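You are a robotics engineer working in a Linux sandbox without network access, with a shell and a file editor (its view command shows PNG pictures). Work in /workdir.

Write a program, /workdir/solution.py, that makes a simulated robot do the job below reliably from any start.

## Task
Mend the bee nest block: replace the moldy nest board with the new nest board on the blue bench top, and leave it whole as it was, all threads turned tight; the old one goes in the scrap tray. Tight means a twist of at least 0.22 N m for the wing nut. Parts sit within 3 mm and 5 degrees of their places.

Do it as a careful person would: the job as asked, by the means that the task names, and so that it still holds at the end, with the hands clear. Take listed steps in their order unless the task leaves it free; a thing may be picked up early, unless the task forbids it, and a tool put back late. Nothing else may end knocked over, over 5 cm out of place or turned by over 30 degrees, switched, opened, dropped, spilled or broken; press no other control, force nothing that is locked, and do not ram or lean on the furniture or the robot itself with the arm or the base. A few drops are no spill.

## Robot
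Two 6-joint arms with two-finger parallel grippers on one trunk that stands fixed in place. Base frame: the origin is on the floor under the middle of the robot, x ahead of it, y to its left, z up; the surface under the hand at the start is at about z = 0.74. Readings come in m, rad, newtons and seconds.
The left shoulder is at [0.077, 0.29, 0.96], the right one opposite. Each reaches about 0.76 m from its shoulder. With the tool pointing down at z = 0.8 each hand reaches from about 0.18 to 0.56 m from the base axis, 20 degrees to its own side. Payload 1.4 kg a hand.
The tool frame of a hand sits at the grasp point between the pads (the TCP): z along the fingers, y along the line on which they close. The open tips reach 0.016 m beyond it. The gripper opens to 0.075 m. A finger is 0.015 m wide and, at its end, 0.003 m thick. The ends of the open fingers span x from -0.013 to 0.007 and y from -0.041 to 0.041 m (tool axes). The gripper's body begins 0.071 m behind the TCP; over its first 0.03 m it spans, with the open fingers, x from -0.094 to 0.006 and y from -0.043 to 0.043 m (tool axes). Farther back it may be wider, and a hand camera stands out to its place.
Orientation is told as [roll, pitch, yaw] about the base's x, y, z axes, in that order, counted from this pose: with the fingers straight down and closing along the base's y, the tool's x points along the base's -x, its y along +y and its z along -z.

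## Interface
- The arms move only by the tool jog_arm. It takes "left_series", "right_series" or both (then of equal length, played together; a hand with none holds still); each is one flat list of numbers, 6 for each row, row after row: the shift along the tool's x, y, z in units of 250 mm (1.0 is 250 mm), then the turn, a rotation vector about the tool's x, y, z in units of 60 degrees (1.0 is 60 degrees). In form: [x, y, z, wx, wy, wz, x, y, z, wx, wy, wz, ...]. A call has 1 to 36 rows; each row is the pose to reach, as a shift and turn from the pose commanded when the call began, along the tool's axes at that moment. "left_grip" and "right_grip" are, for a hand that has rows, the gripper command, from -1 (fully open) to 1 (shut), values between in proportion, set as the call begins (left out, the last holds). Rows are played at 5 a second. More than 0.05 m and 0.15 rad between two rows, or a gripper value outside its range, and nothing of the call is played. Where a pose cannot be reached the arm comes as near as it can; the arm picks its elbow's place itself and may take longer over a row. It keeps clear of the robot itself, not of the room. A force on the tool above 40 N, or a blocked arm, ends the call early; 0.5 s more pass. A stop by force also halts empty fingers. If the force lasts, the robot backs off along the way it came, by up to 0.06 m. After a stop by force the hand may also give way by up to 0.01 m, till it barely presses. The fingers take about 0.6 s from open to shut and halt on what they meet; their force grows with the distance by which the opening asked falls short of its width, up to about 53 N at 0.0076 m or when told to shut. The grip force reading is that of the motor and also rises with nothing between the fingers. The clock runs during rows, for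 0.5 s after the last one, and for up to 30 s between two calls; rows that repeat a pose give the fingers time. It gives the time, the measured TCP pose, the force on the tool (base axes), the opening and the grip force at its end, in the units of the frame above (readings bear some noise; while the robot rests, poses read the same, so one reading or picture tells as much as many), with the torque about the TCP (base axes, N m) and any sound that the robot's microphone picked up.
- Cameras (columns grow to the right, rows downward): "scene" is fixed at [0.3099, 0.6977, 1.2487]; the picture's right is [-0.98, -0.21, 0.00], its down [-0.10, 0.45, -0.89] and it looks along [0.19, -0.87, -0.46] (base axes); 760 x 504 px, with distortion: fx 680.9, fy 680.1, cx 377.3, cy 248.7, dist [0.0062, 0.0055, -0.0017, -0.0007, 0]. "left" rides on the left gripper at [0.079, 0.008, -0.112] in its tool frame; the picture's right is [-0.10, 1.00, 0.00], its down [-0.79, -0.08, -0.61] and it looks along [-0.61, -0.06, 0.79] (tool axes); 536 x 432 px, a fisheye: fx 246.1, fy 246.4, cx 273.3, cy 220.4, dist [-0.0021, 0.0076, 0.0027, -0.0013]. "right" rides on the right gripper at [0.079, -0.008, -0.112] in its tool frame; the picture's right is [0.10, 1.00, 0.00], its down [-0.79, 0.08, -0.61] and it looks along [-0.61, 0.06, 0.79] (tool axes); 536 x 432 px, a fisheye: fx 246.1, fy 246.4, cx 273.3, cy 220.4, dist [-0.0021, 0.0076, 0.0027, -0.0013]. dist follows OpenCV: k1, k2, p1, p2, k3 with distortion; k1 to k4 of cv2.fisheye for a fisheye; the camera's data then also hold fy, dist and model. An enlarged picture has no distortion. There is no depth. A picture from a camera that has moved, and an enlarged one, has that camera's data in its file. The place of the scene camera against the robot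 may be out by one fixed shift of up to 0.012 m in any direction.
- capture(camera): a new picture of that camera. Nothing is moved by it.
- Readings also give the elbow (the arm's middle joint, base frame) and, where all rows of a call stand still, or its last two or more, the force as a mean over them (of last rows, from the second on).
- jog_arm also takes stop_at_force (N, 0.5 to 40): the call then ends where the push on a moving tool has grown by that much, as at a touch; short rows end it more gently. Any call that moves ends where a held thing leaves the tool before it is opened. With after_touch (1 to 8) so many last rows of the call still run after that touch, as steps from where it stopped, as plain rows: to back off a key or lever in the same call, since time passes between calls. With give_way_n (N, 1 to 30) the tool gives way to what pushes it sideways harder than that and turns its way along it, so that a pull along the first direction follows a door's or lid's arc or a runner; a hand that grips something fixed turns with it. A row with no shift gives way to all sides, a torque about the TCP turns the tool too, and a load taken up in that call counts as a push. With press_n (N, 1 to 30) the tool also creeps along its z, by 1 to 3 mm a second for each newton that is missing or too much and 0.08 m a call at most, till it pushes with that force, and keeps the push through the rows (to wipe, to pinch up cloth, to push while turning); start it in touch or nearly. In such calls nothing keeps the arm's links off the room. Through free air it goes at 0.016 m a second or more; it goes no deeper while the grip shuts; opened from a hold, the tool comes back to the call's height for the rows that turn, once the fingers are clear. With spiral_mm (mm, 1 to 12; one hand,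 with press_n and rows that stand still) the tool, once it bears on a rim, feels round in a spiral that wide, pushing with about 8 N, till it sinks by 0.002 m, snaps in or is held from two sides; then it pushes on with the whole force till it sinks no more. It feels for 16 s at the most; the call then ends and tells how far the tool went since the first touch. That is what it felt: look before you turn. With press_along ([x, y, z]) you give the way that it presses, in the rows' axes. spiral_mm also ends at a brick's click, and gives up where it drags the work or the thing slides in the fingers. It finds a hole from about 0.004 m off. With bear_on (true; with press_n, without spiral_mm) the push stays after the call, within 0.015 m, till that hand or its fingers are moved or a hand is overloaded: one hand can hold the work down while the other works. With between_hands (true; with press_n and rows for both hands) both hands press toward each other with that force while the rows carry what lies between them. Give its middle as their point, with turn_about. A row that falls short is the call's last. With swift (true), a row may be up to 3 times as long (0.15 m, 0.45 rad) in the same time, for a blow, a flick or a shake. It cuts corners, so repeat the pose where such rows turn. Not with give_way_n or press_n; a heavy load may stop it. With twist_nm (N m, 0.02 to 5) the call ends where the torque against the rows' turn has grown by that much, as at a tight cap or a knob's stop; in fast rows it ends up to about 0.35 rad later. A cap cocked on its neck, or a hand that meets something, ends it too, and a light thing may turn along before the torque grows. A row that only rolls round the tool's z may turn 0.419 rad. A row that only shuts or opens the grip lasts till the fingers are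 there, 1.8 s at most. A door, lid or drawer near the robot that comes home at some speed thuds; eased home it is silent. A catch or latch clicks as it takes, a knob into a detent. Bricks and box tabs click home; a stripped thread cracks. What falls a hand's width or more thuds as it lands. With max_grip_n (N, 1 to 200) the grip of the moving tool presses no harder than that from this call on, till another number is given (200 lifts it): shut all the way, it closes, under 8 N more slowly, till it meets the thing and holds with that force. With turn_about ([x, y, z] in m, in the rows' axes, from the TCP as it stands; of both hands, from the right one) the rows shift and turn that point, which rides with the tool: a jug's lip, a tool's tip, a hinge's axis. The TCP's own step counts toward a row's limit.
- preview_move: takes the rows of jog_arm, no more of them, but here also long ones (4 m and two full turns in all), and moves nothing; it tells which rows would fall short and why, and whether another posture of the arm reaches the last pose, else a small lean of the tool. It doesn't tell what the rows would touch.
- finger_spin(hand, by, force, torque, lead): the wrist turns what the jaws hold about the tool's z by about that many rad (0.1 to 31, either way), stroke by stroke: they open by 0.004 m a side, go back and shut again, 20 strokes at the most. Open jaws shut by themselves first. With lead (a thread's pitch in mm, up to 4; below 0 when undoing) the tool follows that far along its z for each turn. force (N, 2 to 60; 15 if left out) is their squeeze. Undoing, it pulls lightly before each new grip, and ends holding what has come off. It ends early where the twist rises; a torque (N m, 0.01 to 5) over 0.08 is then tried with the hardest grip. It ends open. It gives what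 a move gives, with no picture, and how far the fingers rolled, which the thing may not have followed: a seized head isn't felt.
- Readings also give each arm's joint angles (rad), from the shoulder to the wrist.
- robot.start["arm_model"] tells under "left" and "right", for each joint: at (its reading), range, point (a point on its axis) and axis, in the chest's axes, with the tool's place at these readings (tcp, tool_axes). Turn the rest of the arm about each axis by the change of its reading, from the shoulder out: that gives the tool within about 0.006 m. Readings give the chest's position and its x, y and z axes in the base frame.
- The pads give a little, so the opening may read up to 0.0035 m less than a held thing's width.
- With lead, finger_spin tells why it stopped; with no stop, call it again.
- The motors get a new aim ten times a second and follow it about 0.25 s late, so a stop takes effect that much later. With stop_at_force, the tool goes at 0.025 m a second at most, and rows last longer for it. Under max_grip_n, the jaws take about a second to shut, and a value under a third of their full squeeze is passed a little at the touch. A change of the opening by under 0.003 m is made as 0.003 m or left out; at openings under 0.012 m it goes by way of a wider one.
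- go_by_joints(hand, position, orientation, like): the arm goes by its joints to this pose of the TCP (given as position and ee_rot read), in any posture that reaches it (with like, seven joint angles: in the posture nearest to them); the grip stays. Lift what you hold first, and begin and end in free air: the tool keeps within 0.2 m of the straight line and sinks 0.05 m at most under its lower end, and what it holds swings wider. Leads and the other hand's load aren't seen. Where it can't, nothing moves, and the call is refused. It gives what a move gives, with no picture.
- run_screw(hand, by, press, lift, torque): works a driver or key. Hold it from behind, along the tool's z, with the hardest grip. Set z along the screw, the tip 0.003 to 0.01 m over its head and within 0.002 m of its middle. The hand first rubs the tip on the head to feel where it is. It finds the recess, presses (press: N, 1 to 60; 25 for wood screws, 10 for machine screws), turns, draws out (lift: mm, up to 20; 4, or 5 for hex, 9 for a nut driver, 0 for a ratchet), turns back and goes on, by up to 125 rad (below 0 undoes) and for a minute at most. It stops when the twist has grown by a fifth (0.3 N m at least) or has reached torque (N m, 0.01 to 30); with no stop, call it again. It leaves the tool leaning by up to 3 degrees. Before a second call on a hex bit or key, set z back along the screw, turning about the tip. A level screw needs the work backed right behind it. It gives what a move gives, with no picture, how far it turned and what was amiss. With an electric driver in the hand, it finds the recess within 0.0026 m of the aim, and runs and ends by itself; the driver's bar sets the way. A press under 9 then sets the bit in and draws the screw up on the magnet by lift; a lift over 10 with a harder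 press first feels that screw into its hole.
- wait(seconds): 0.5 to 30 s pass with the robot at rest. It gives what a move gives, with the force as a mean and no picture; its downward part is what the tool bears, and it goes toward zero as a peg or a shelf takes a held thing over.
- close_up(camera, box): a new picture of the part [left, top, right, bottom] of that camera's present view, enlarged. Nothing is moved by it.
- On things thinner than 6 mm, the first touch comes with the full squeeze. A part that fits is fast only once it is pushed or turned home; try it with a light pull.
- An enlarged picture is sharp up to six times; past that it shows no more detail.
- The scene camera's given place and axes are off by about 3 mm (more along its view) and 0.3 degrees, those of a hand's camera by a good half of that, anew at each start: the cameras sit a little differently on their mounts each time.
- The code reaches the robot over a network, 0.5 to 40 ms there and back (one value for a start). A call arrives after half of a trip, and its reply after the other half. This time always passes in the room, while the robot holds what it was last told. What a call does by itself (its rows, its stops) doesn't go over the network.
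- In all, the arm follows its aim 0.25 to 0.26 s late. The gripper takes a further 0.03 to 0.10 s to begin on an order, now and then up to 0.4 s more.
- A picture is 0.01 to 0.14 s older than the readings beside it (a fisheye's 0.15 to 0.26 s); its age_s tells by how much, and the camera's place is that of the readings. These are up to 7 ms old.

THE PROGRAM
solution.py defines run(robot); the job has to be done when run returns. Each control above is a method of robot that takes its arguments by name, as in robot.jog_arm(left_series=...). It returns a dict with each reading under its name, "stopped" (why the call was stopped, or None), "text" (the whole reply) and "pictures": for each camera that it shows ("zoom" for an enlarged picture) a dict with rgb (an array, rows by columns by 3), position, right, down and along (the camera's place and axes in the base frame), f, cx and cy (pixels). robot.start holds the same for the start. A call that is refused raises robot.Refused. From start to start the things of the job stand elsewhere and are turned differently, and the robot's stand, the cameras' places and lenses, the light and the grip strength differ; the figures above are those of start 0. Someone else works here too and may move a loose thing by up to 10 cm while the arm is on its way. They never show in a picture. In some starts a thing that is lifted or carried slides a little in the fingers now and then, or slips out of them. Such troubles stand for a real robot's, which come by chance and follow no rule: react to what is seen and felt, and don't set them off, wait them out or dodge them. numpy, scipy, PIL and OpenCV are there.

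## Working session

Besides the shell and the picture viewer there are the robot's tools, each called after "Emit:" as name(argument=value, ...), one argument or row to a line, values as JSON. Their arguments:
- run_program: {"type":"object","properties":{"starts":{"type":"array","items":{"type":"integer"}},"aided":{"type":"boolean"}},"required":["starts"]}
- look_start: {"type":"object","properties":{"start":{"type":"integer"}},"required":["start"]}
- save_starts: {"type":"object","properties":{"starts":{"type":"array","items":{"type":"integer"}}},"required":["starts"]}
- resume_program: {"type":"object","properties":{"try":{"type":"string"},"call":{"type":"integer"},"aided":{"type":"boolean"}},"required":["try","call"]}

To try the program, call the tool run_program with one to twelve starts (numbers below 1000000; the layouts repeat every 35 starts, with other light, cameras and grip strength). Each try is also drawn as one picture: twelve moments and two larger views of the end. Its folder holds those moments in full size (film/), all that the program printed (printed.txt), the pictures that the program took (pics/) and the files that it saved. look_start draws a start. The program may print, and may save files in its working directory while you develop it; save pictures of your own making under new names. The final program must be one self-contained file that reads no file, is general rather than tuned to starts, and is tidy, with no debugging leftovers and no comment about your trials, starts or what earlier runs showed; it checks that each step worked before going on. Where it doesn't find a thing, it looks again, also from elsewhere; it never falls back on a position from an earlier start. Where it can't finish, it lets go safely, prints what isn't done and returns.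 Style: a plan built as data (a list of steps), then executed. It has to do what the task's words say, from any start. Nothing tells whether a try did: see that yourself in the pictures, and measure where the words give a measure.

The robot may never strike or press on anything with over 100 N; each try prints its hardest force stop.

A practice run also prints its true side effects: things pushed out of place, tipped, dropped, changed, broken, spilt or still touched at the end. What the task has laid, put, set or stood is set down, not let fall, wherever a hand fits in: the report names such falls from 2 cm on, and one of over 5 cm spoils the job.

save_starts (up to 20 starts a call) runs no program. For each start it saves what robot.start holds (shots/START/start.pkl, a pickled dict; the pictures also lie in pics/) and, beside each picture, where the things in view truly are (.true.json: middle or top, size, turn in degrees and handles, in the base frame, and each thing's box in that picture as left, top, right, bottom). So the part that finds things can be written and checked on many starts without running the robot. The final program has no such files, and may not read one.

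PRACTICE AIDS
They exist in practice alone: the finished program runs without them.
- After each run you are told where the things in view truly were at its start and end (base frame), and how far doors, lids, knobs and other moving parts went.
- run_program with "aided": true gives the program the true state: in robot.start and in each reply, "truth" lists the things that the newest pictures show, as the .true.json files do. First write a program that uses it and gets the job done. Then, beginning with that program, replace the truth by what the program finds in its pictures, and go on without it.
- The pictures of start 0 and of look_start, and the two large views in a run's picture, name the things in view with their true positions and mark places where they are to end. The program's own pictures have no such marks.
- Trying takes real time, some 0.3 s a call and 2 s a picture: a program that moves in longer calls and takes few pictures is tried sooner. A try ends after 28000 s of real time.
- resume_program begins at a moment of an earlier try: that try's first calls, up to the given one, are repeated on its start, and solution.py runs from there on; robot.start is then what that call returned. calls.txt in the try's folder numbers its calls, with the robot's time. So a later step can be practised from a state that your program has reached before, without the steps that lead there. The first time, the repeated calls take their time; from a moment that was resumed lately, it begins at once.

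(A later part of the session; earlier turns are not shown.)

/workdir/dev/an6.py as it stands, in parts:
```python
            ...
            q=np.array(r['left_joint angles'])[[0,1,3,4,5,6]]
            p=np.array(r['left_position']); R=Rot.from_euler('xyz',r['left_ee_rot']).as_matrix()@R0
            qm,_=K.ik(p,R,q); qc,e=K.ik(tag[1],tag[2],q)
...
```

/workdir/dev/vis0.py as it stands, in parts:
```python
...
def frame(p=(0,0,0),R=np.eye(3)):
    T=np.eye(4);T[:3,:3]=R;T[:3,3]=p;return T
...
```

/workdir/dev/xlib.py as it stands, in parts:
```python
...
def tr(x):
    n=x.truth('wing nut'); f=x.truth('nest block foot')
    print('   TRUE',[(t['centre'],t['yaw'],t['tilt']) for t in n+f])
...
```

View /workdir/dev/v.png

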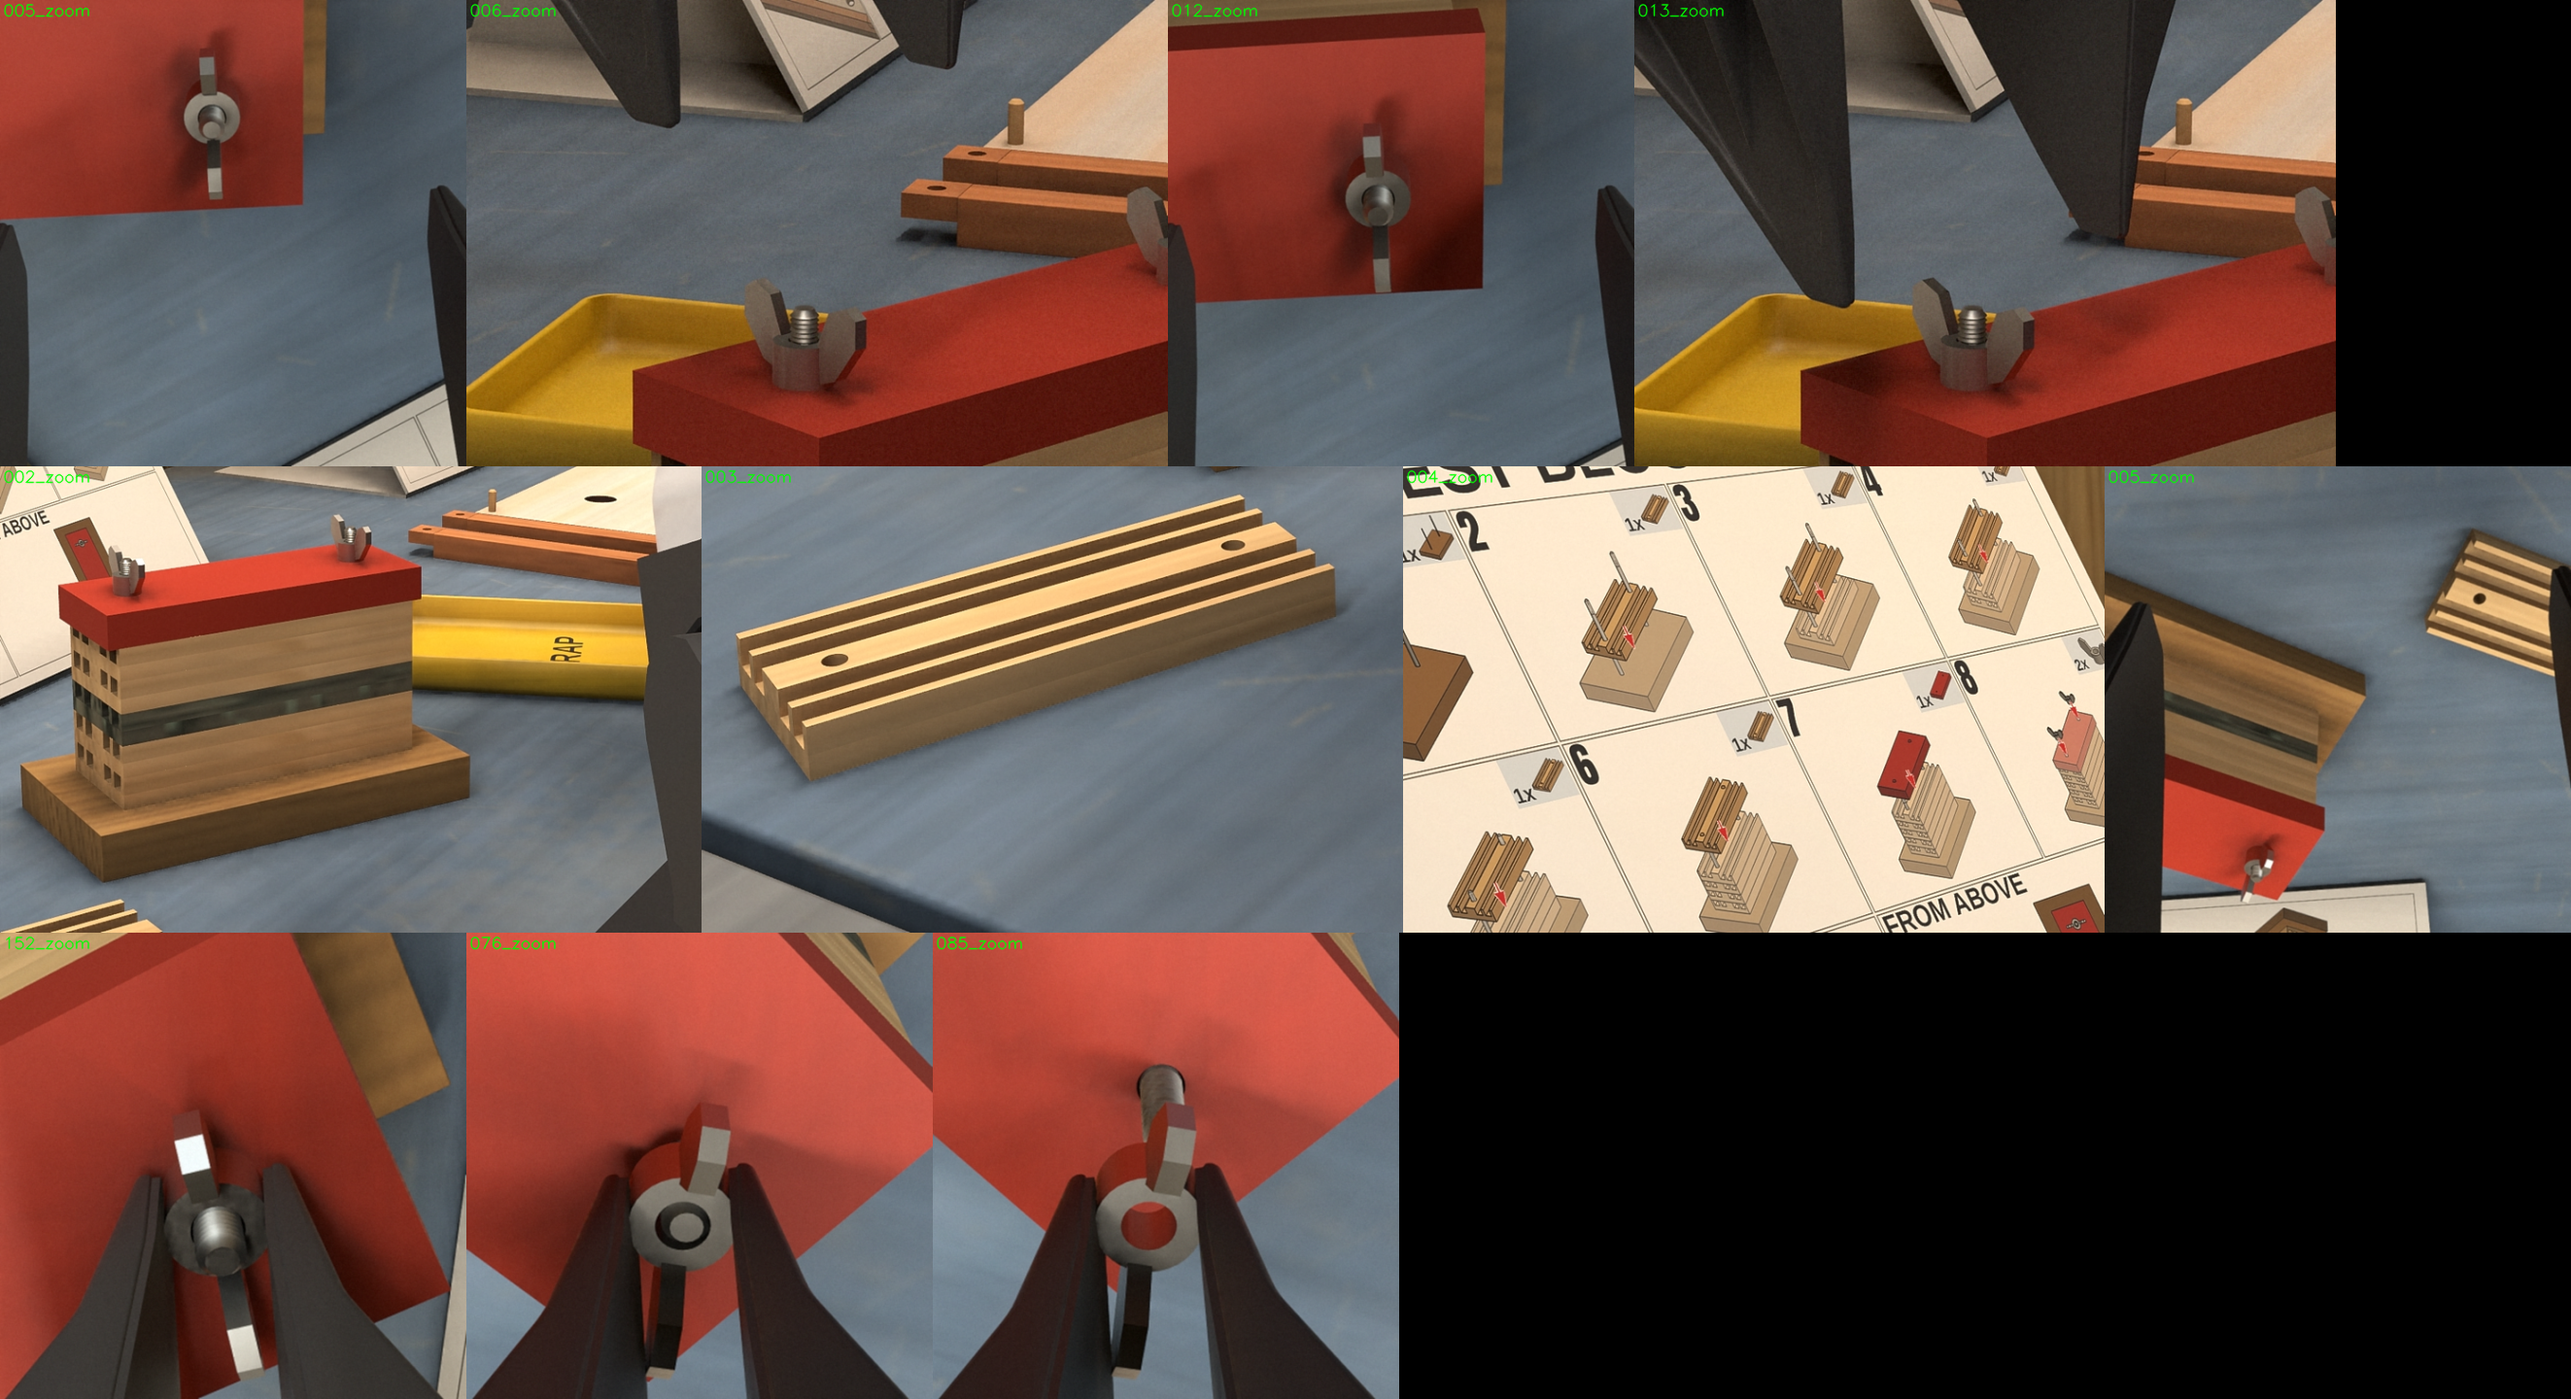

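```bash
mkdir -p /workdir/dev/src; cd /workdir/dev; cat > src/a_geom.py <<'E'
"""Mend the bee nest block: swap its moldy board for the new one and bolt it up again."""
import itertools

import cv2
import numpy as np
from scipy import ndimage
from scipy.spatial import ConvexHull
from scipy.spatial.transform import Rotation

MM = 0.001
DEG = np.pi / 180

BENCH_Z = 0.74
FOOT = np.array([190, 100, 22]) * MM
BOARD = np.array([150, 58, 15]) * MM
ROOF = np.array([160, 58, 16]) * MM
TRAY = np.array([215, 125, 22]) * MM
TRAY_FLOOR = 4 * MM
BOARD_COUNT = 5
RIBS = np.array([[-29, -25.5], [-17.75, -14.25], [-6.5, 6.5], [14.25, 17.75], [25.5, 29]]) * MM
GROOVE_FLOOR = 7 * MM
ROD_X = 58 * MM
ROD_TOP = 129 * MM
HOLE_RADIUS = 3.3 * MM
SEAT = FOOT[2] + BOARD_COUNT * BOARD[2] + ROOF[2]
HUB_RADIUS = 6.5 * MM
HUB_HEIGHT = 10 * MM
WING = np.array([[5, 2], [9, 2], [17, 13], [16, 19], [11.5, 19], [5, 10]]) * MM
WING_THICKNESS = 3.5 * MM
PITCH = 1 * MM
FULL_OPENING = 75 * MM


class Trouble(Exception):
    """A step did not work."""


# ---------------------------------------------------------------- poses (4 x 4 matrices)

inv = np.linalg.inv


def pose(position=(0, 0, 0), turn=(0, 0, 0)):
    """The pose with this position and this rotation vector or rotation matrix."""
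    T = np.eye(4)
    T[:3, :3] = turn if np.ndim(turn) == 2 else Rotation.from_rotvec(turn).as_matrix()
    T[:3, 3] = position
    return T


def nudge(six):
    return pose(six[:3], six[3:])


def as_six(T):
    """Position and rotation vector of a pose, or of each of several."""
    return np.concatenate([T[..., :3, 3], Rotation.from_matrix(T[..., :3, :3]).as_rotvec()], -1)


def level(x, y, z, yaw):
    return pose((x, y, z), (0, 0, yaw))


def raised(T, dz):
    return pose((0, 0, dz)) @ T


def yaw_of(T):
    return np.arctan2(T[1, 0], T[0, 0])


def tilt_of(T):
    return np.arccos(np.clip(T[2, 2], -1, 1))


def wrap(angle, period=2 * np.pi):
    return (angle + period / 2) % period - period / 2


def carry(T, points):
    return np.asarray(points) @ T[:3, :3].T + T[:3, 3]


def unit(v):
    return v / np.linalg.norm(v, axis=-1, keepdims=True)


def corners(low, high):
    return np.array(list(itertools.product(*zip(low, high))))


def box(size):
    """The corners of a box that stands on the origin."""
    return corners(size * [-0.5, -0.5, 0], size * [0.5, 0.5, 1])


# ---------------------------------------------------------------- shapes

class Shape:
    """Points on a thing's edges, and the convex solids that it is made of.

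    A row of `marks` holds a point, the edge's direction there and, where it is
    known, the direction toward the brighter side. A solid is a list of planes.
    """

    def __init__(self, marks=(), solids=()):
        self.marks = np.reshape(marks, (-1, 3, 3))
        self.solids = list(solids)

    def __add__(self, other):
        return Shape(np.concatenate([self.marks, other.marks]), self.solids + other.solids)

    def at(self, T):
        marks = self.marks @ T[:3, :3].T
        marks[:, 0] += T[:3, 3]
        return Shape(marks, [planes @ inv(T) for planes in self.solids])

    def blank(self, margin=0.0):
        """The same solids, grown by the margin, as something that only hides."""
        return Shape(solids=[planes - [0, 0, 0, margin] for planes in self.solids])

    def hides(self, points, eye):
        hidden = np.zeros(len(points), bool)
        for planes in self.solids:
            outside = points @ planes[:, :3].T + planes[:, 3] + 0.15 * MM
            rate = (eye - points) @ planes[:, :3].T + 1e-12
            enter = np.where(rate < 0, -outside / rate, 0).max(1)
            leave = np.where(rate > 0, -outside / rate, 1).min(1)
            hidden |= np.maximum(enter, 0) < np.minimum(leave, 1)
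        return hidden


def solid(points):
    return Shape(solids=[np.unique(ConvexHull(points).equations.round(9), axis=0)])


def line(a, b, step, bright=(0, 0, 0)):
    a, b = np.array(a, float), np.array(b, float)
    n = max(1, round(np.linalg.norm(b - a) / step))
    return Shape([[a + (b - a) * (k + 0.5) / n, unit(b - a), bright] for k in range(n)])


def circle(centre, radius, count, bright=0):
    rays = [np.array([np.cos(a), np.sin(a), 0]) for a in np.arange(count) * 2 * np.pi / count]
    return Shape([[centre + radius * r, (-r[1], r[0], 0), bright * r] for r in rays])


def total(shapes):
    return sum(shapes, Shape())


def cuboid(size, step=4 * MM):
    points = box(size)
    edges = [line(a, b, step) for a, b in itertools.combinations(points, 2) if (a != b).sum() == 1]
    return total(edges) + solid(points)


def holes(height):
    return total(circle((x, 0, height), HOLE_RADIUS, 12, 1) for x in (-ROD_X, ROD_X))


def board_shape():
    x, y, z = BOARD * [0.5, 0.5, 1]
    shape = holes(z) + solid(corners((-x, -y, 0), (x, y, GROOVE_FLOOR + MM)))
    for a, b in RIBS:
        shape += solid(corners((-x, a, 0), (x, b, z)))
        for side, inward in ((a, 1), (b, -1)):
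            outer = abs(side) > y - MM
            shape += line((-x, side, z), (x, side, z), (4 if outer else 9) * MM, (0, 0 if outer else inward, 0))
        shape += total(line((end, a, z), (end, b, z), 1.8 * MM) for end in (-x, x))
    for s in (-1, 1):
        shape += line((-x, s * y, 0), (x, s * y, 0), 6 * MM) + line((s * x, -y, 0), (s * x, y, 0), 4 * MM)
    return shape


def nut_shape():
    rim = circle((0, 0, HUB_HEIGHT), HUB_RADIUS, 32)
    shape = rim + circle((0, 0, HUB_HEIGHT), HOLE_RADIUS, 20) + circle((0, 0, 0), HUB_RADIUS, 16)
    shape += solid(np.vstack([rim.marks[::2, 0], rim.marks[::2, 0] * [1, 1, 0]]))
    for end in (-1, 1):
        faces = [[(end * x, side * WING_THICKNESS / 2, z) for x, z in WING] for side in (-1, 1)]
        shape += solid(faces[0] + faces[1])
        shape += total(line(a, b, 1.3 * MM) for face in faces for a, b in zip(face[1:], face[2:]))
        shape += total(line(a, b, 1.3 * MM) for a, b in list(zip(*faces))[2:5])
    return shape


def tray_shape():
    x, y, z = TRAY * [0.5, 0.5, 1]
    r = 12 * MM
    sides = [line((r - x, s * y, z), (x - r, s * y, z), 5 * MM) + line((s * x, r - y, z), (s * x, y - r, z), 5 * MM)
             for s in (-1, 1)]
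    return total(sides)


SHAPES = {"foot": cuboid(FOOT), "board": board_shape(), "roof": cuboid(ROOF) + holes(ROOF[2]),
          "nut": nut_shape(), "tray": tray_shape()}
RODS = total(solid(corners((x - 3 * MM, -3 * MM, 0), (x + 3 * MM, 3 * MM, ROD_TOP))) for x in (-ROD_X, ROD_X))


def finger(side, opening):
    """The corners of a finger in the tool frame."""
    points = [(7, 0, 16), (-4, 0, 16), (7, 3, 16), (-4, 3, 16), (9, 0, -71), (-80, 0, -71),
              (9, 26, -60), (-80, 26, -60), (9, 26, -71), (-80, 0, -60)]
    return (np.array(points) * MM + [0, opening / 2, 0]) * [1, side, 1]


def hand_shape(opening):
    body = corners(np.array([-94, -50, -200]) * MM, np.array([8, 50, -58]) * MM)
    return solid(finger(-1, opening)) + solid(finger(1, opening)) + solid(body)

E
cat > src/b_vision.py <<'E'

# ---------------------------------------------------------------- pictures

class Picture:
    def __init__(self, data):
        self.rgb = cv2.GaussianBlur(np.asarray(data["rgb"], np.float32), (0, 0), 0.7)
        self.focal = np.array([data["f"], data.get("fy", data["f"])])
        self.centre = np.array([data["cx"], data["cy"]])
        self.fisheye = data["dist"] if data.get("model") == "fisheye" else None
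        axes = np.array([data["right"], data["down"], data["along"]]).T
        self.told_pose = pose(data["position"], Rotation.from_matrix(axes).as_matrix())

    def project(self, points):
        """The pixels of points that are given in the camera's frame."""
        if self.fisheye is None:
            flat = points[..., :2] / np.maximum(points[..., 2:], MM)
        else:
            radius = np.linalg.norm(points[..., :2], axis=-1, keepdims=True) + 1e-12
            angle = np.arctan2(radius, points[..., 2:])
            bent = angle * np.polyval([*self.fisheye[::-1], 1], np.minimum(angle, 1.3) ** 2)
            flat = points[..., :2] * bent / radius
        return flat * self.focal + self.centre

    def covers(self, pixels, margin=4):
        size = np.array(self.rgb.shape[1::-1])
        inside = ((pixels > margin) & (pixels < size - 1 - margin)).all(-1)
        if self.fisheye is not None:
            inside &= np.linalg.norm((pixels - self.centre) / self.focal, axis=-1) < 1.04
        return inside

    def colours(self, pixels):
        return cv2.remap(self.rgb, pixels.astype(np.float32), None, cv2.INTER_LINEAR,
                         borderMode=cv2.BORDER_REPLICATE)


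class Edges:
    """What a picture shows across the visible edges of a shape, with the shape at a given pose."""

    STEP = 0.5

    def __init__(self, picture, shape, T):
        marks = shape.marks[~shape.hides(shape.marks[:, 0], inv(T)[:3, 3])]
        marks = marks[picture.covers(picture.project(carry(T, marks[:, 0])))]
        if len(marks) < 12:
            raise Trouble("the thing is out of view")
        points = marks[:, 0]
        self.picture = picture
        self.pixels = picture.project(carry(T, points))
        slope = np.stack([picture.project(carry(T, points + 1e-5 * axis)) - self.pixels for axis in np.eye(3)], 2) / 1e-5
        self.along = unit(np.einsum("nij,nj->ni", slope, marks[:, 1]) + 1e-9)
        self.across = self.along[:, ::-1] * [1, -1]
        pull = np.einsum("ni,nij->nj", self.across, slope)
        self.sign = np.sign((pull * marks[:, 2]).sum(1))
        self.jacobian = np.hstack([pull, np.cross(points, pull)])

    def steps(self, reach):
        """The step in colour at offsets up to `reach` px across each edge, and its contrast from 0 to 1."""
        offsets = np.arange(-reach - 1, reach + 1.1, self.STEP)
        spots = self.pixels[:, None] + offsets[:, None] * self.across[:, None]
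        profile = np.mean([self.picture.colours(spots + s * self.along[:, None]) for s in (-1, 0, 1)], 0)
        change = profile[:, 2:] - profile[:, :-2]
        step = np.linalg.norm(change, axis=2)
        step[change.sum(2) * self.sign[:, None] < 0] = 0
        relative = (step / (profile[:, 1:-1].mean(2) + 40)) ** 2
        return offsets[1:-1], step, relative / (relative + 0.07 ** 2)

    def nearest(self, window):
        """The offset and the contrast of the likeliest edge near each mark."""
        offsets, step, contrast = self.steps(np.ceil(2 * window))
        peak = (step[:, 1:-1] >= step[:, :-2]) & (step[:, 1:-1] > step[:, 2:])
        merit = peak * np.sqrt(step[:, 1:-1]) * contrast[:, 1:-1] * np.exp(-0.5 * (offsets[1:-1] / window) ** 2)
        n, k = np.arange(len(merit)), merit.argmax(1) + 1
        a, b, c = step[n, k - 1], step[n, k], step[n, k + 1]
        shift = np.clip(0.5 * (a - c) / np.minimum(a - 2 * b + c, -1e-6), -1, 1)
        return offsets[k] + shift * self.STEP, contrast[n, k] * peak[n, k - 1]


def search_pose(picture, shape, T, spread):
    """Anneal a swarm of poses around T; the best ones, no two alike."""
    edges = Edges(picture, shape, T)
    reach = np.linalg.norm(edges.jacobian * spread, axis=1).mean()
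    offsets, step, contrast = edges.steps(np.ceil(3.5 * reach + 3))
    contrast = (contrast * (step >= ndimage.maximum_filter1d(step, 3, axis=1))).astype(np.float32)
    first = np.arange(len(contrast)) * len(offsets)
    random = np.random.default_rng(0)
    swarm, scale = np.zeros((1, 6)), 1.0
    while True:
        width = max(0.22 * reach * scale, 0.9)
        kernel = np.exp(-0.5 * (np.arange(-round(6 * width), round(6 * width) + 1) * Edges.STEP / width) ** 2)
        field = ndimage.grey_dilation(contrast, structure=kernel[None] - 1).clip(0)
        born = swarm[random.integers(len(swarm), size=5000)] + random.normal(size=(5000, 6)) * spread * scale
        swarm = np.vstack([swarm, born])
        shifts = (swarm @ edges.jacobian.T).astype(np.float32)
        cells = np.rint((shifts - offsets[0]) / Edges.STEP).clip(0, len(offsets) - 1).astype(int)
        score = field.ravel()[cells + first].mean(1) - 0.002 * ((swarm / spread) ** 2).sum(1)
        best = np.argsort(-score)[:120]
        swarm, shifts = swarm[best], shifts[best]
        if reach * scale < 2:
            break
        scale *= 0.5
    chosen = []
    for k in range(len(swarm)):
        if len(chosen) < 3 and all(np.std(shifts[k] - shifts[j]) > 2.5 for j in chosen):
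            chosen.append(k)
    return [T @ nudge(swarm[k]) for k in chosen]


class Fit:
    """A shape's pose in the camera's frame, drawn onto the edges of a picture."""

    def __init__(self, picture, shape, T, guess, spread):
        prior = np.diag(1 / (2 * spread) ** 2)
        for window in (4, 3, 2, 1.5, 1.2):
            edges = Edges(picture, shape, T)
            offset, contrast = edges.nearest(window)
            back, move = as_six(inv(T) @ guess), np.zeros(6)
            for _ in range(4):
                miss = offset - edges.jacobian @ move
                weighted = edges.jacobian.T * (contrast / (1 + (miss / (0.4 * window)) ** 2))
                information = weighted @ edges.jacobian + prior
                move = np.linalg.solve(information, weighted @ offset + prior @ back)
            T = T @ nudge(move)
        self.pose, self.edges = T, edges
        self.covariance = inv(information)
        self.hits = contrast * np.exp(-0.5 * (miss / 0.7) ** 2)
        self.quality = self.hits.mean()


def fit_shape(picture, shape, guesses, spread):
    """The best fit near any of the guessed poses; `spread` is their error (x, y, z, and turn about each)."""
    spread = np.array(spread, float)
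    fits = []
    for guess in guesses:
        try:
            fits += [Fit(picture, shape, T, guess, spread) for T in search_pose(picture, shape, guess, spread)]
        except Trouble:
            pass
    return max(fits, key=lambda fit: fit.quality, default=None)

E
cat > lib.py <<'E'
import glob,os,pickle,json,time
_d=os.path.dirname(os.path.abspath(__file__))
for _f in sorted(glob.glob(_d+'/src/*.py')): exec(compile(open(_f).read(),_f,'exec'),globals())
np.set_printoptions(precision=2,suppress=True,linewidth=200)
R0=np.diag([-1.,1,-1])
def toolpose(r,h): return pose(r[h+'_position'],Rotation.from_euler('xyz',r[h+'_ee_rot']).as_matrix()@R0)
def tpose(t,along=90): return level(t['centre'][0],t['centre'][1],t['foot_top_z'][0],(t['yaw']+along)*DEG)
def draw(pic,shape=None,T=None,fit=None,k=2,crop=True,size=None):
    im=cv2.resize(pic.rgb.clip(0,255).astype('u1')[...,::-1],None,fx=k,fy=k,interpolation=cv2.INTER_CUBIC).copy(); U=[]
    def dots(u,cols):
        for p,c in zip(u,cols): cv2.circle(im,tuple(int(v) for v in ((p+.5)*k-.5)*16),16,c,-1,cv2.LINE_AA,4)
        U.append(u)
    if T is not None:
        try: u=Edges(pic,shape,T).pixels; dots(u,[(255,255,0)]*len(u))
        except Trouble: pass
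    for f in ([] if fit is None else fit if isinstance(fit,list) else [fit]):
        if f is not None: dots(f.edges.pixels,[(0,255,0) if h>.4 else (255,0,255) for h in f.hits])
    if crop and U:
        u=np.vstack(U)*k; c=(u.min(0)+u.max(0))/2; r=(u.max(0)-u.min(0)).max()/2+15
        im=cv2.getRectSubPix(im,(int(2*r),int(2*r)),tuple(map(float,c.round())))
    return im
def sheet(ims,cols,H=450,labels=None):
    ims=[cv2.resize(i,(int(i.shape[1]*H/i.shape[0]),H),interpolation=cv2.INTER_AREA if i.shape[0]>H else cv2.INTER_CUBIC) for i in ims]
    for i,l in zip(ims,labels or []): cv2.putText(i,str(l),(3,16),0,0.5,(0,255,255),1,cv2.LINE_AA)
    rows=[np.hstack(ims[i:i+cols]) for i in range(0,len(ims),cols)]; W=max(r.shape[1] for r in rows)
    cv2.imwrite('/workdir/dev/v.png',np.vstack([np.pad(r,((0,0),(0,W-r.shape[1]),(0,0))) for r in rows]))
E
cat > t1.py <<'E'
from lib import *
def block():
    s=SHAPES['foot']+cuboid(BOARD*[1,1,5]).at(pose((0,0,FOOT[2])))+cuboid(ROOF).at(pose((0,0,SEAT-ROOF[2])))+RODS
    for x in(-ROD_X,ROD_X): s+=SHAPES['nut'].blank(MM).at(level(x,0,SEAT,np.pi/2))
    return s
B=block(); rng=np.random.default_rng(0); ims=[];lab=[]
for n in (1,8,9,34):
    log=pickle.load(open(f'/workdir/runs/010_start{n}/log.pkl','rb')); last=None; tr={}
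    for i,(tag,r) in enumerate(log):
        if 'left_position' in r: last=r
        for t in r.get('truth',[]):
            if t['name']=='nest block foot': tr['foot']=t
            if t['name']=='nest board' and t['centre'][2]<.75: tr['new']=t
        if not r.get('pictures'): continue
        pic=Picture(list(r['pictures'].values())[0]); isb=i>=len(log)-7
        To=tpose(tr['new' if isb else 'foot']); S=(SHAPES['board'] if isb else B)+hand_shape(.075).blank(2*MM).at(inv(To)@toolpose(last,'left'))
        G=inv(pic.told_pose)@To; t0=time.time()
        f=fit_shape(pic,S,[G],[.008,.008,.006,.04,.04,.04]); dt=time.time()-t0
        ok=0
        for k in range(4):
            g=fit_shape(pic,S,[f.pose@nudge(rng.normal(size=6)*[.005,.005,.003,.02,.02,.04])],[.005,.005,.003,.02,.02,.04]); ok+=np.abs(as_six(inv(f.pose)@g.pose)[:3]).max()<.001
        print(n,i,'B' if isb else ' ','z' if pic.fisheye is None else 'f','%.2f'%f.quality,len(f.hits),as_six(inv(G)@f.pose)*1e3,np.sqrt(np.diag(f.covariance))*1e3,ok,'%.2f'%dt)
        if n in(1,9) and (i in(1,2) or i>len(log)-12): ims.append(draw(pic,fit=f)); lab.append(f'{n} {i} {f.quality:.2f}')
sheet(ims,6,400,lab)
E
python3 t1.py | awk 'NR%2==0 || /B/'
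```

```text
1 2   f 0.70 214 [-10.93  -8.41   0.66 -21.92  21.87   6.92] [0.28 0.24 0.41 2.69 3.25 2.03] 4 0.09
1 6   z 0.72 195 [-10.33  -6.42   3.03 -23.95  20.95 -17.57] [0.1  0.13 0.22 1.44 1.24 1.04] 4 0.10
1 10   z 0.71 217 [ -8.24  -5.49   2.5  -18.76  24.93  -9.98] [0.11 0.13 0.23 1.45 1.24 1.06] 4 0.08
1 14   z 0.71 219 [ -6.35  -5.12   1.44 -18.41  22.65 -11.43] [0.09 0.13 0.23 1.4  1.08 0.99] 4 0.10
1 18   z 0.66 311 [ -8.15  -5.52   2.19 -18.39  24.93 -12.01] [0.07 0.1  0.22 1.34 0.93 1.01] 4 0.11
1 22   z 0.67 259 [ -8.98  -7.95   3.14 -26.3   21.23 -17.12] [0.1  0.1  0.22 1.21 1.23 1.03] 4 0.12
1 39   z 0.60 413 [ -7.89  -5.82   1.96 -24.77  23.92 -12.38] [0.1  0.14 0.22 1.42 1.36 0.91] 4 0.11
1 43   z 0.57 402 [-11.45  -6.69   1.16 -32.7   23.38 -18.93] [0.12 0.11 0.29 1.17 1.58 0.94] 3 0.15
1 47   z 0.68 204 [-11.07  -6.01   2.82 -23.48  30.5  -10.48] [0.14 0.11 0.23 1.28 1.28 1.13] 4 0.09
1 50   f 0.70 380 [ -8.53  -4.27   0.75 -12.83  20.25 -11.43] [0.3  0.17 0.44 2.04 4.44 2.14] 4 0.13
1 52 B f 0.75 280 [ -1.9    5.85   3.76  26.64 -16.09 -17.09] [ 0.37  0.45  0.89 33.6  10.67  2.23] 4 0.06
1 54 B z 0.86 280 [ -1.49   3.6    1.65  21.4    3.6  -16.75] [ 0.09  0.13  0.2  10.46  2.7   0.77] 4 0.10
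1 55 B f 0.80 280 [ -0.78   3.78   2.    18.27  -3.   -17.17] [ 0.21  0.23  0.38 18.26  5.12  1.44] 4 0.06
1 57 B z 0.85 280 [ -1.73   3.06   1.12  22.17   5.84 -16.86] [0.08 0.1  0.15 7.91 2.07 0.68] 4 0.10
8 2   f 0.74 311 [-5.69  3.84 -2.16 30.62 14.72 22.74] [0.27 0.23 0.38 2.47 3.1  1.49] 4 0.05
8 6   z 0.77 214 [ -4.17   7.9    0.53  30.07  10.31 -16.95] [0.1  0.12 0.21 1.37 1.12 0.98] 4 0.08
8 10   z 0.78 219 [ -2.42   8.38   0.15  33.57  12.58 -11.56] [0.1  0.13 0.23 1.42 1.2  1.03] 4 0.09
8 14   z 0.77 262 [ -1.21   9.31   1.42  36.22  11.02 -11.7 ] [0.09 0.09 0.2  1.12 1.03 0.93] 4 0.09
8 18   z 0.74 277 [ -1.37   8.01   0.16  32.81   8.92 -12.51] [0.08 0.12 0.24 1.35 0.95 0.99] 4 0.10
8 22   z 0.74 261 [ -3.04   8.63  -0.45  33.13   8.54 -17.15] [0.1  0.09 0.22 1.13 1.17 0.97] 4 0.11
8 39   z 0.81 416 [ -1.57   8.16  -0.34  33.07  10.97 -17.73] [0.09 0.07 0.19 0.9  1.22 0.73] 4 0.16
8 43   z 0.77 393 [  2.81   7.3    1.34  29.38   7.86 -19.48] [0.1  0.08 0.19 0.95 1.32 0.79] 3 0.12
8 47   z 0.83 130 [  3.61   4.06  -0.08  25.74   8.25 -11.77] [0.41 0.13 0.32 1.43 5.34 1.1 ] 4 0.08
8 50   f 0.76 380 [  3.56   9.93   0.87  34.03   4.95 -11.83] [0.27 0.16 0.37 1.87 4.07 2.01] 4 0.08
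8 52 B f 0.84 280 [  9.05  -1.64   0.2    2.35 -48.96  -6.85] [ 0.33  0.44  0.79 33.03 10.14  1.9 ] 4 0.05
8 54 B z 0.91 280 [  5.64  -1.57  -1.45  -2.46 -40.68  -6.06] [0.09 0.12 0.19 9.16 2.46 0.72] 4 0.09
8 55 B f 0.89 280 [  6.07  -1.31  -1.33  -6.08 -45.24  -6.62] [ 0.19  0.22  0.35 17.29  4.8   1.33] 4 0.06
8 57 B z 0.90 280 [  3.99  -1.41  -1.75  -2.42 -38.09  -6.07] [0.07 0.09 0.14 7.22 1.94 0.65] 4 0.10
9 2   f 0.60 378 [  4.65 -13.48 -11.4   -1.76   2.73  63.53] [0.28 0.24 0.42 2.65 3.17 1.68] 4 0.08
9 6   z 0.76 215 [  0.48  -4.12  -2.92  -9.62  -6.54 -17.67] [0.1  0.13 0.23 1.42 1.19 1.03] 4 0.11
9 10   z 0.78 219 [  1.65  -3.6   -3.34  -7.79  -1.31 -11.62] [0.11 0.13 0.25 1.47 1.25 1.06] 4 0.07
9 14   z 0.73 316 [  9.24  -2.15  -5.76   9.27 -12.97  -9.6 ] [0.07 0.1  0.24 1.18 0.93 0.97] 4 0.12
9 18   z 0.75 278 [  2.02  -4.88  -3.06  -9.29  -4.83 -12.67] [0.08 0.13 0.26 1.41 1.02 1.03] 4 0.09
9 22   z 0.78 293 [  0.47  -5.21  -3.08  -8.9   -4.05 -16.31] [0.07 0.1  0.23 1.17 0.97 0.95] 4 0.09
9 39   z 0.76 411 [  0.8   -5.26  -2.57  -6.57  -4.02 -19.02] [0.11 0.08 0.21 1.03 1.4  0.84] 4 0.14
9 43   z 0.76 407 [ -4.59  -3.87  -2.62 -12.45  -5.68 -19.66] [0.1  0.08 0.2  1.01 1.38 0.83] 4 0.12
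9 47   z 0.74 124 [  3.28  -2.82  -1.3  -18.09  -9.82 -12.94] [0.71 0.13 0.32 1.46 6.75 1.21] 0 0.08
9 50   f 0.76 378 [ -1.02  -4.54  -3.94  -5.8   -6.62 -12.63] [0.28 0.17 0.4  2.05 4.2  2.22] 4 0.08
9 52 B f 0.83 280 [ -5.04   1.59  -0.98   5.35  -2.46 -16.15] [ 0.39  0.44  0.88 32.06 10.25  2.02] 4 0.05
9 54 B z 0.90 280 [ -3.99   1.82  -2.13  -0.52  11.38 -17.78] [0.11 0.13 0.22 9.96 2.77 0.79] 4 0.09
9 55 B f 0.87 280 [ -3.17   1.95  -1.96  -0.84   8.58 -18.17] [ 0.22  0.24  0.41 17.96  5.16  1.42] 4 0.06
9 57 B z 0.89 280 [ -3.03   2.18  -2.06  -2.88  11.66 -18.06] [0.1  0.1  0.17 7.7  2.12 0.71] 4 0.10
34 2   f 0.71 376 [-4.37  0.55  3.92 16.27 39.3  59.81] [0.25 0.18 0.36 2.04 2.98 1.32] 4 0.07
34 6   z 0.78 216 [-2.67  4.95  4.14 19.78 32.18 38.73] [0.09 0.12 0.2  1.31 1.07 0.94] 3 0.09
34 10   z 0.78 278 [-0.93  6.59  3.36 24.79 31.76 43.93] [0.07 0.12 0.22 1.37 0.88 0.93] 4 0.09
34 14   z 0.79 270 [-1.1   6.1   4.88 22.78 28.63 42.97] [0.06 0.12 0.24 1.3  0.8  0.9 ] 4 0.07
34 18   z 0.69 277 [-0.74  6.56  3.35 23.28 28.87 42.37] [0.09 0.12 0.26 1.33 1.08 1.  ] 4 0.12
34 22   z 0.69 309 [-3.69  6.33  3.65 23.08 32.76 37.41] [0.07 0.1  0.23 1.27 0.86 0.94] 4 0.07
34 39   z 0.80 417 [-1.39  5.53  3.63 21.98 35.45 41.59] [0.09 0.07 0.19 0.9  1.25 0.73] 4 0.17
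34 43   z 0.78 382 [-3.25  6.94  4.2  25.33 38.74 30.81] [0.1  0.07 0.21 0.94 1.48 0.81] 4 0.14
34 47   z 0.78 383 [-2.92  7.64  2.46 28.54 46.27 35.65] [0.09 0.08 0.17 0.88 1.11 0.76] 4 0.15
34 50   f 0.63 404 [-1.12  2.83  2.9  -1.5  34.85 45.32] [0.25 0.19 0.39 2.05 3.25 1.77] 4 0.10
34 52 B f 0.67 296 [ 10.03  -9.79  -4.95 -32.99 -88.49  64.76] [ 1.63  0.93  1.97 19.92 13.34  5.91] 2 0.03
34 54 B z 0.92 130 [  5.77  -8.01  -1.9    6.35 -31.17  35.41] [ 1.36  1.97  2.27 13.73 14.74 12.72] 3 0.04
34 55 B f 0.84 116 [  5.01  -7.4   -1.46   3.31 -14.28  28.64] [ 2.27  3.22  3.59 21.86 23.15 19.96] 2 0.03
34 57 B z 0.92 117 [  5.23  -7.64  -2.22   6.5  -31.94  34.64] [ 1.45  2.06  1.95 11.64 12.9  13.49] 1 0.04
```

View /workdir/dev/v.png

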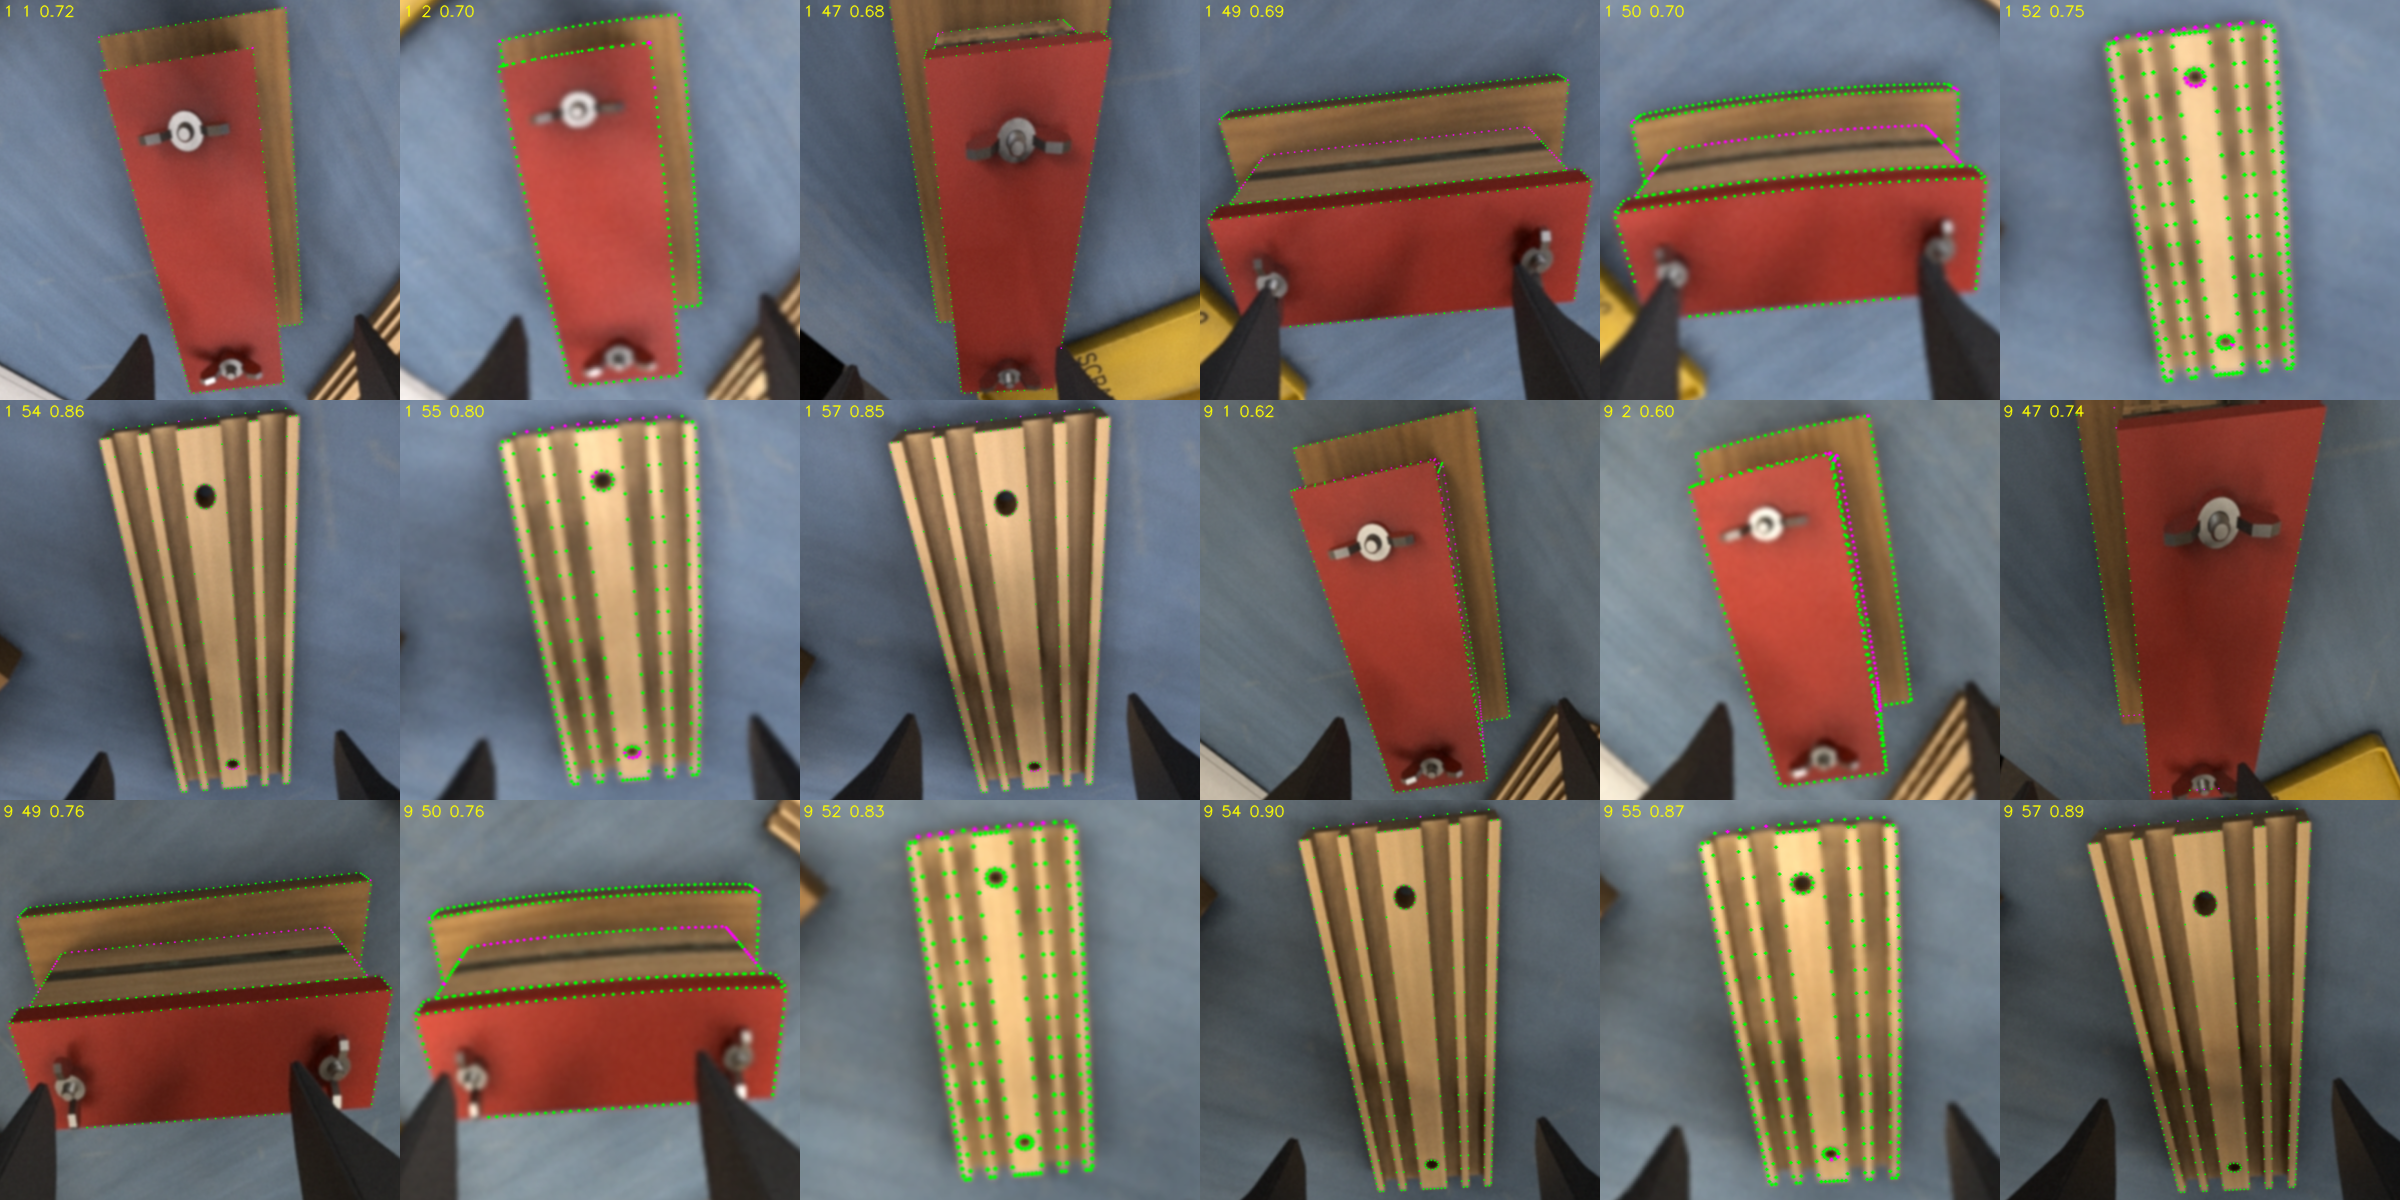

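```bash
cd /workdir/dev; cat > t2.py <<'E'
from lib import *
ims=[]
for n in (1,8,9,34):
    log=pickle.load(open(f'/workdir/runs/010_start{n}/log.pkl','rb'))
    pic=Picture(log[-1][1]['pictures']['zoom']); H=toolpose(log[-2][1],'left'); C=inv(H)@pic.told_pose
    g=pic.rgb.max(2); row=[]
    for side in(-1,1):
        tip=pic.project(carry(inv(C),[.007,side*.039,.016])); 
        m=(g<(58 if n!=9 else 52)).astype('u1'); m[:int(tip[1])-14]=0; lab,_=ndimage.label(m); k=lab[int(tip[1])+40,int(tip[0])+side*10]; m=lab==k
        ys=np.where(m.any(1))[0]; out=[];inn=[]
        for v in list(ys[:12:2])+list(ys[12:140:12]):
            xs=np.where(m[v])[0]; a,b=(xs.min()-.5,xs.max()+.5)[::-side]
            for u,L,ax,val in((a,out,0,.008),(b,inn,1,side*.0375)):
                d=C[:3,:3]@np.r_[(np.array([u,v])-pic.centre)/pic.focal,1]; p=C[:3,3]+d*(val-C[ax,3])/d[ax]; L.append(p*1e3)
        out=np.array(out);inn=np.array(inn)
        if n in(8,34): print(n,side,'outer y',(abs(out[:,1])-37.5).round(1),'z',out[:,2].round(1),'\n   inner x',inn[:,0].round(1),'z',inn[:,2].round(1))
        im=cv2.getRectSubPix((255*(pic.rgb/255)**.5).astype('u1')[...,::-1].copy(),(130,130),(tip[0]+side*20,tip[1]+50)); ims.append(im)
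sheet(ims,4,520)
E
python3 t2.py
```

```text
8 -1 outer y [ 2.3  3.1  3.2  3.6  3.7  4.1  4.1  5.5  6.8  8.3 10.6 12.8 14.9 16.8 18.7 20.4 22. ] z [ 16.5  15.2  13.8  12.4  11.1   9.8   8.4   1.   -5.8 -12.1 -17.8 -23.2 -28.1 -32.8 -37.2 -41.3 -45.2] 
   inner x [  9.7   7.4   6.3   5.1   4.7   3.5   3.   -2.   -5.7  -8.6 -11.5 -15.1 -17.1 -19.8 -22.5 -25.1 -27.8] z [ 13.2  15.7  16.1  16.5  15.9  16.4  15.7  15.2  12.4   8.7   5.    2.3  -2.3  -5.8  -9.3 -12.8 -16.1]
8 1 outer y [22.1 21.3 20.8 20.  19.3 18.5 17.7 14.1 10.4  7.9 10.3 12.7 15.3 17.3 19.5 21.4 22.8] z [ 21.2  19.8  18.3  16.9  15.5  14.2  12.8   5.1  -2.   -8.7 -15.5 -21.8 -27.6 -32.9 -37.8 -42.4 -46.5] 
   inner x [ 30.5  30.1  29.2  28.3  27.9  27.   12.1   5.8   1.6  -2.6  -5.   -8.3 -11.7 -20.6 -30.8 -42.3 -55.6] z [-19.9 -20.1 -19.5 -18.9 -19.1 -18.5   8.4  11.4  10.1   8.9   4.8   2.1  -0.6   3.5   8.1  13.4  19.5]
34 -1 outer y [-0.4  0.   0.1  0.5  0.6  0.7  1.1  2.1  3.   4.2  6.5  8.4 10.5 12.4 13.9 15.7 17.3] z [  7.6   6.4   5.1   3.9   2.6   1.4   0.3  -6.6 -12.9 -18.8 -24.  -29.  -33.6 -38.  -42.1 -45.9 -49.5] 
   inner x [   4.3    1.2    0.7   -0.5   -1.    -2.2   -2.7   -7.9  -11.7  -48.  -101.6 -194.8 -368.  -784.2 -761.7  -31.5  -32.3] z [ 13.6  17.2  16.6  17.1  16.4  16.9  16.2  15.7  12.9  50.9 104.3 195.  358.2 741.5 672.1 -12.6 -17.6]
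34 1 outer y [53.4 52.7 52.  51.3 50.7 50.  49.4 45.7 42.4 39.3 36.4 33.7 31.3 29.  24.1 24.6 22.9] z [ 15.2  13.8  12.4  11.    9.7   8.4   7.1  -0.3  -7.2 -13.4 -19.2 -24.6 -29.6 -34.3 -38.4 -42.7 -46.6] 
   inner x [ 16.6  17.8  16.6  16.   17.9  19.   19.   10.4   3.4  -0.7  -3.9  -7.2 -10.4 -12.6 -14.8 -16.9 -18.9] z [  8.2   4.2   5.2   5.   -0.   -3.6  -4.9   3.2   7.3   6.    3.3   0.7  -2.   -5.9  -9.7 -13.4 -17. ]
```

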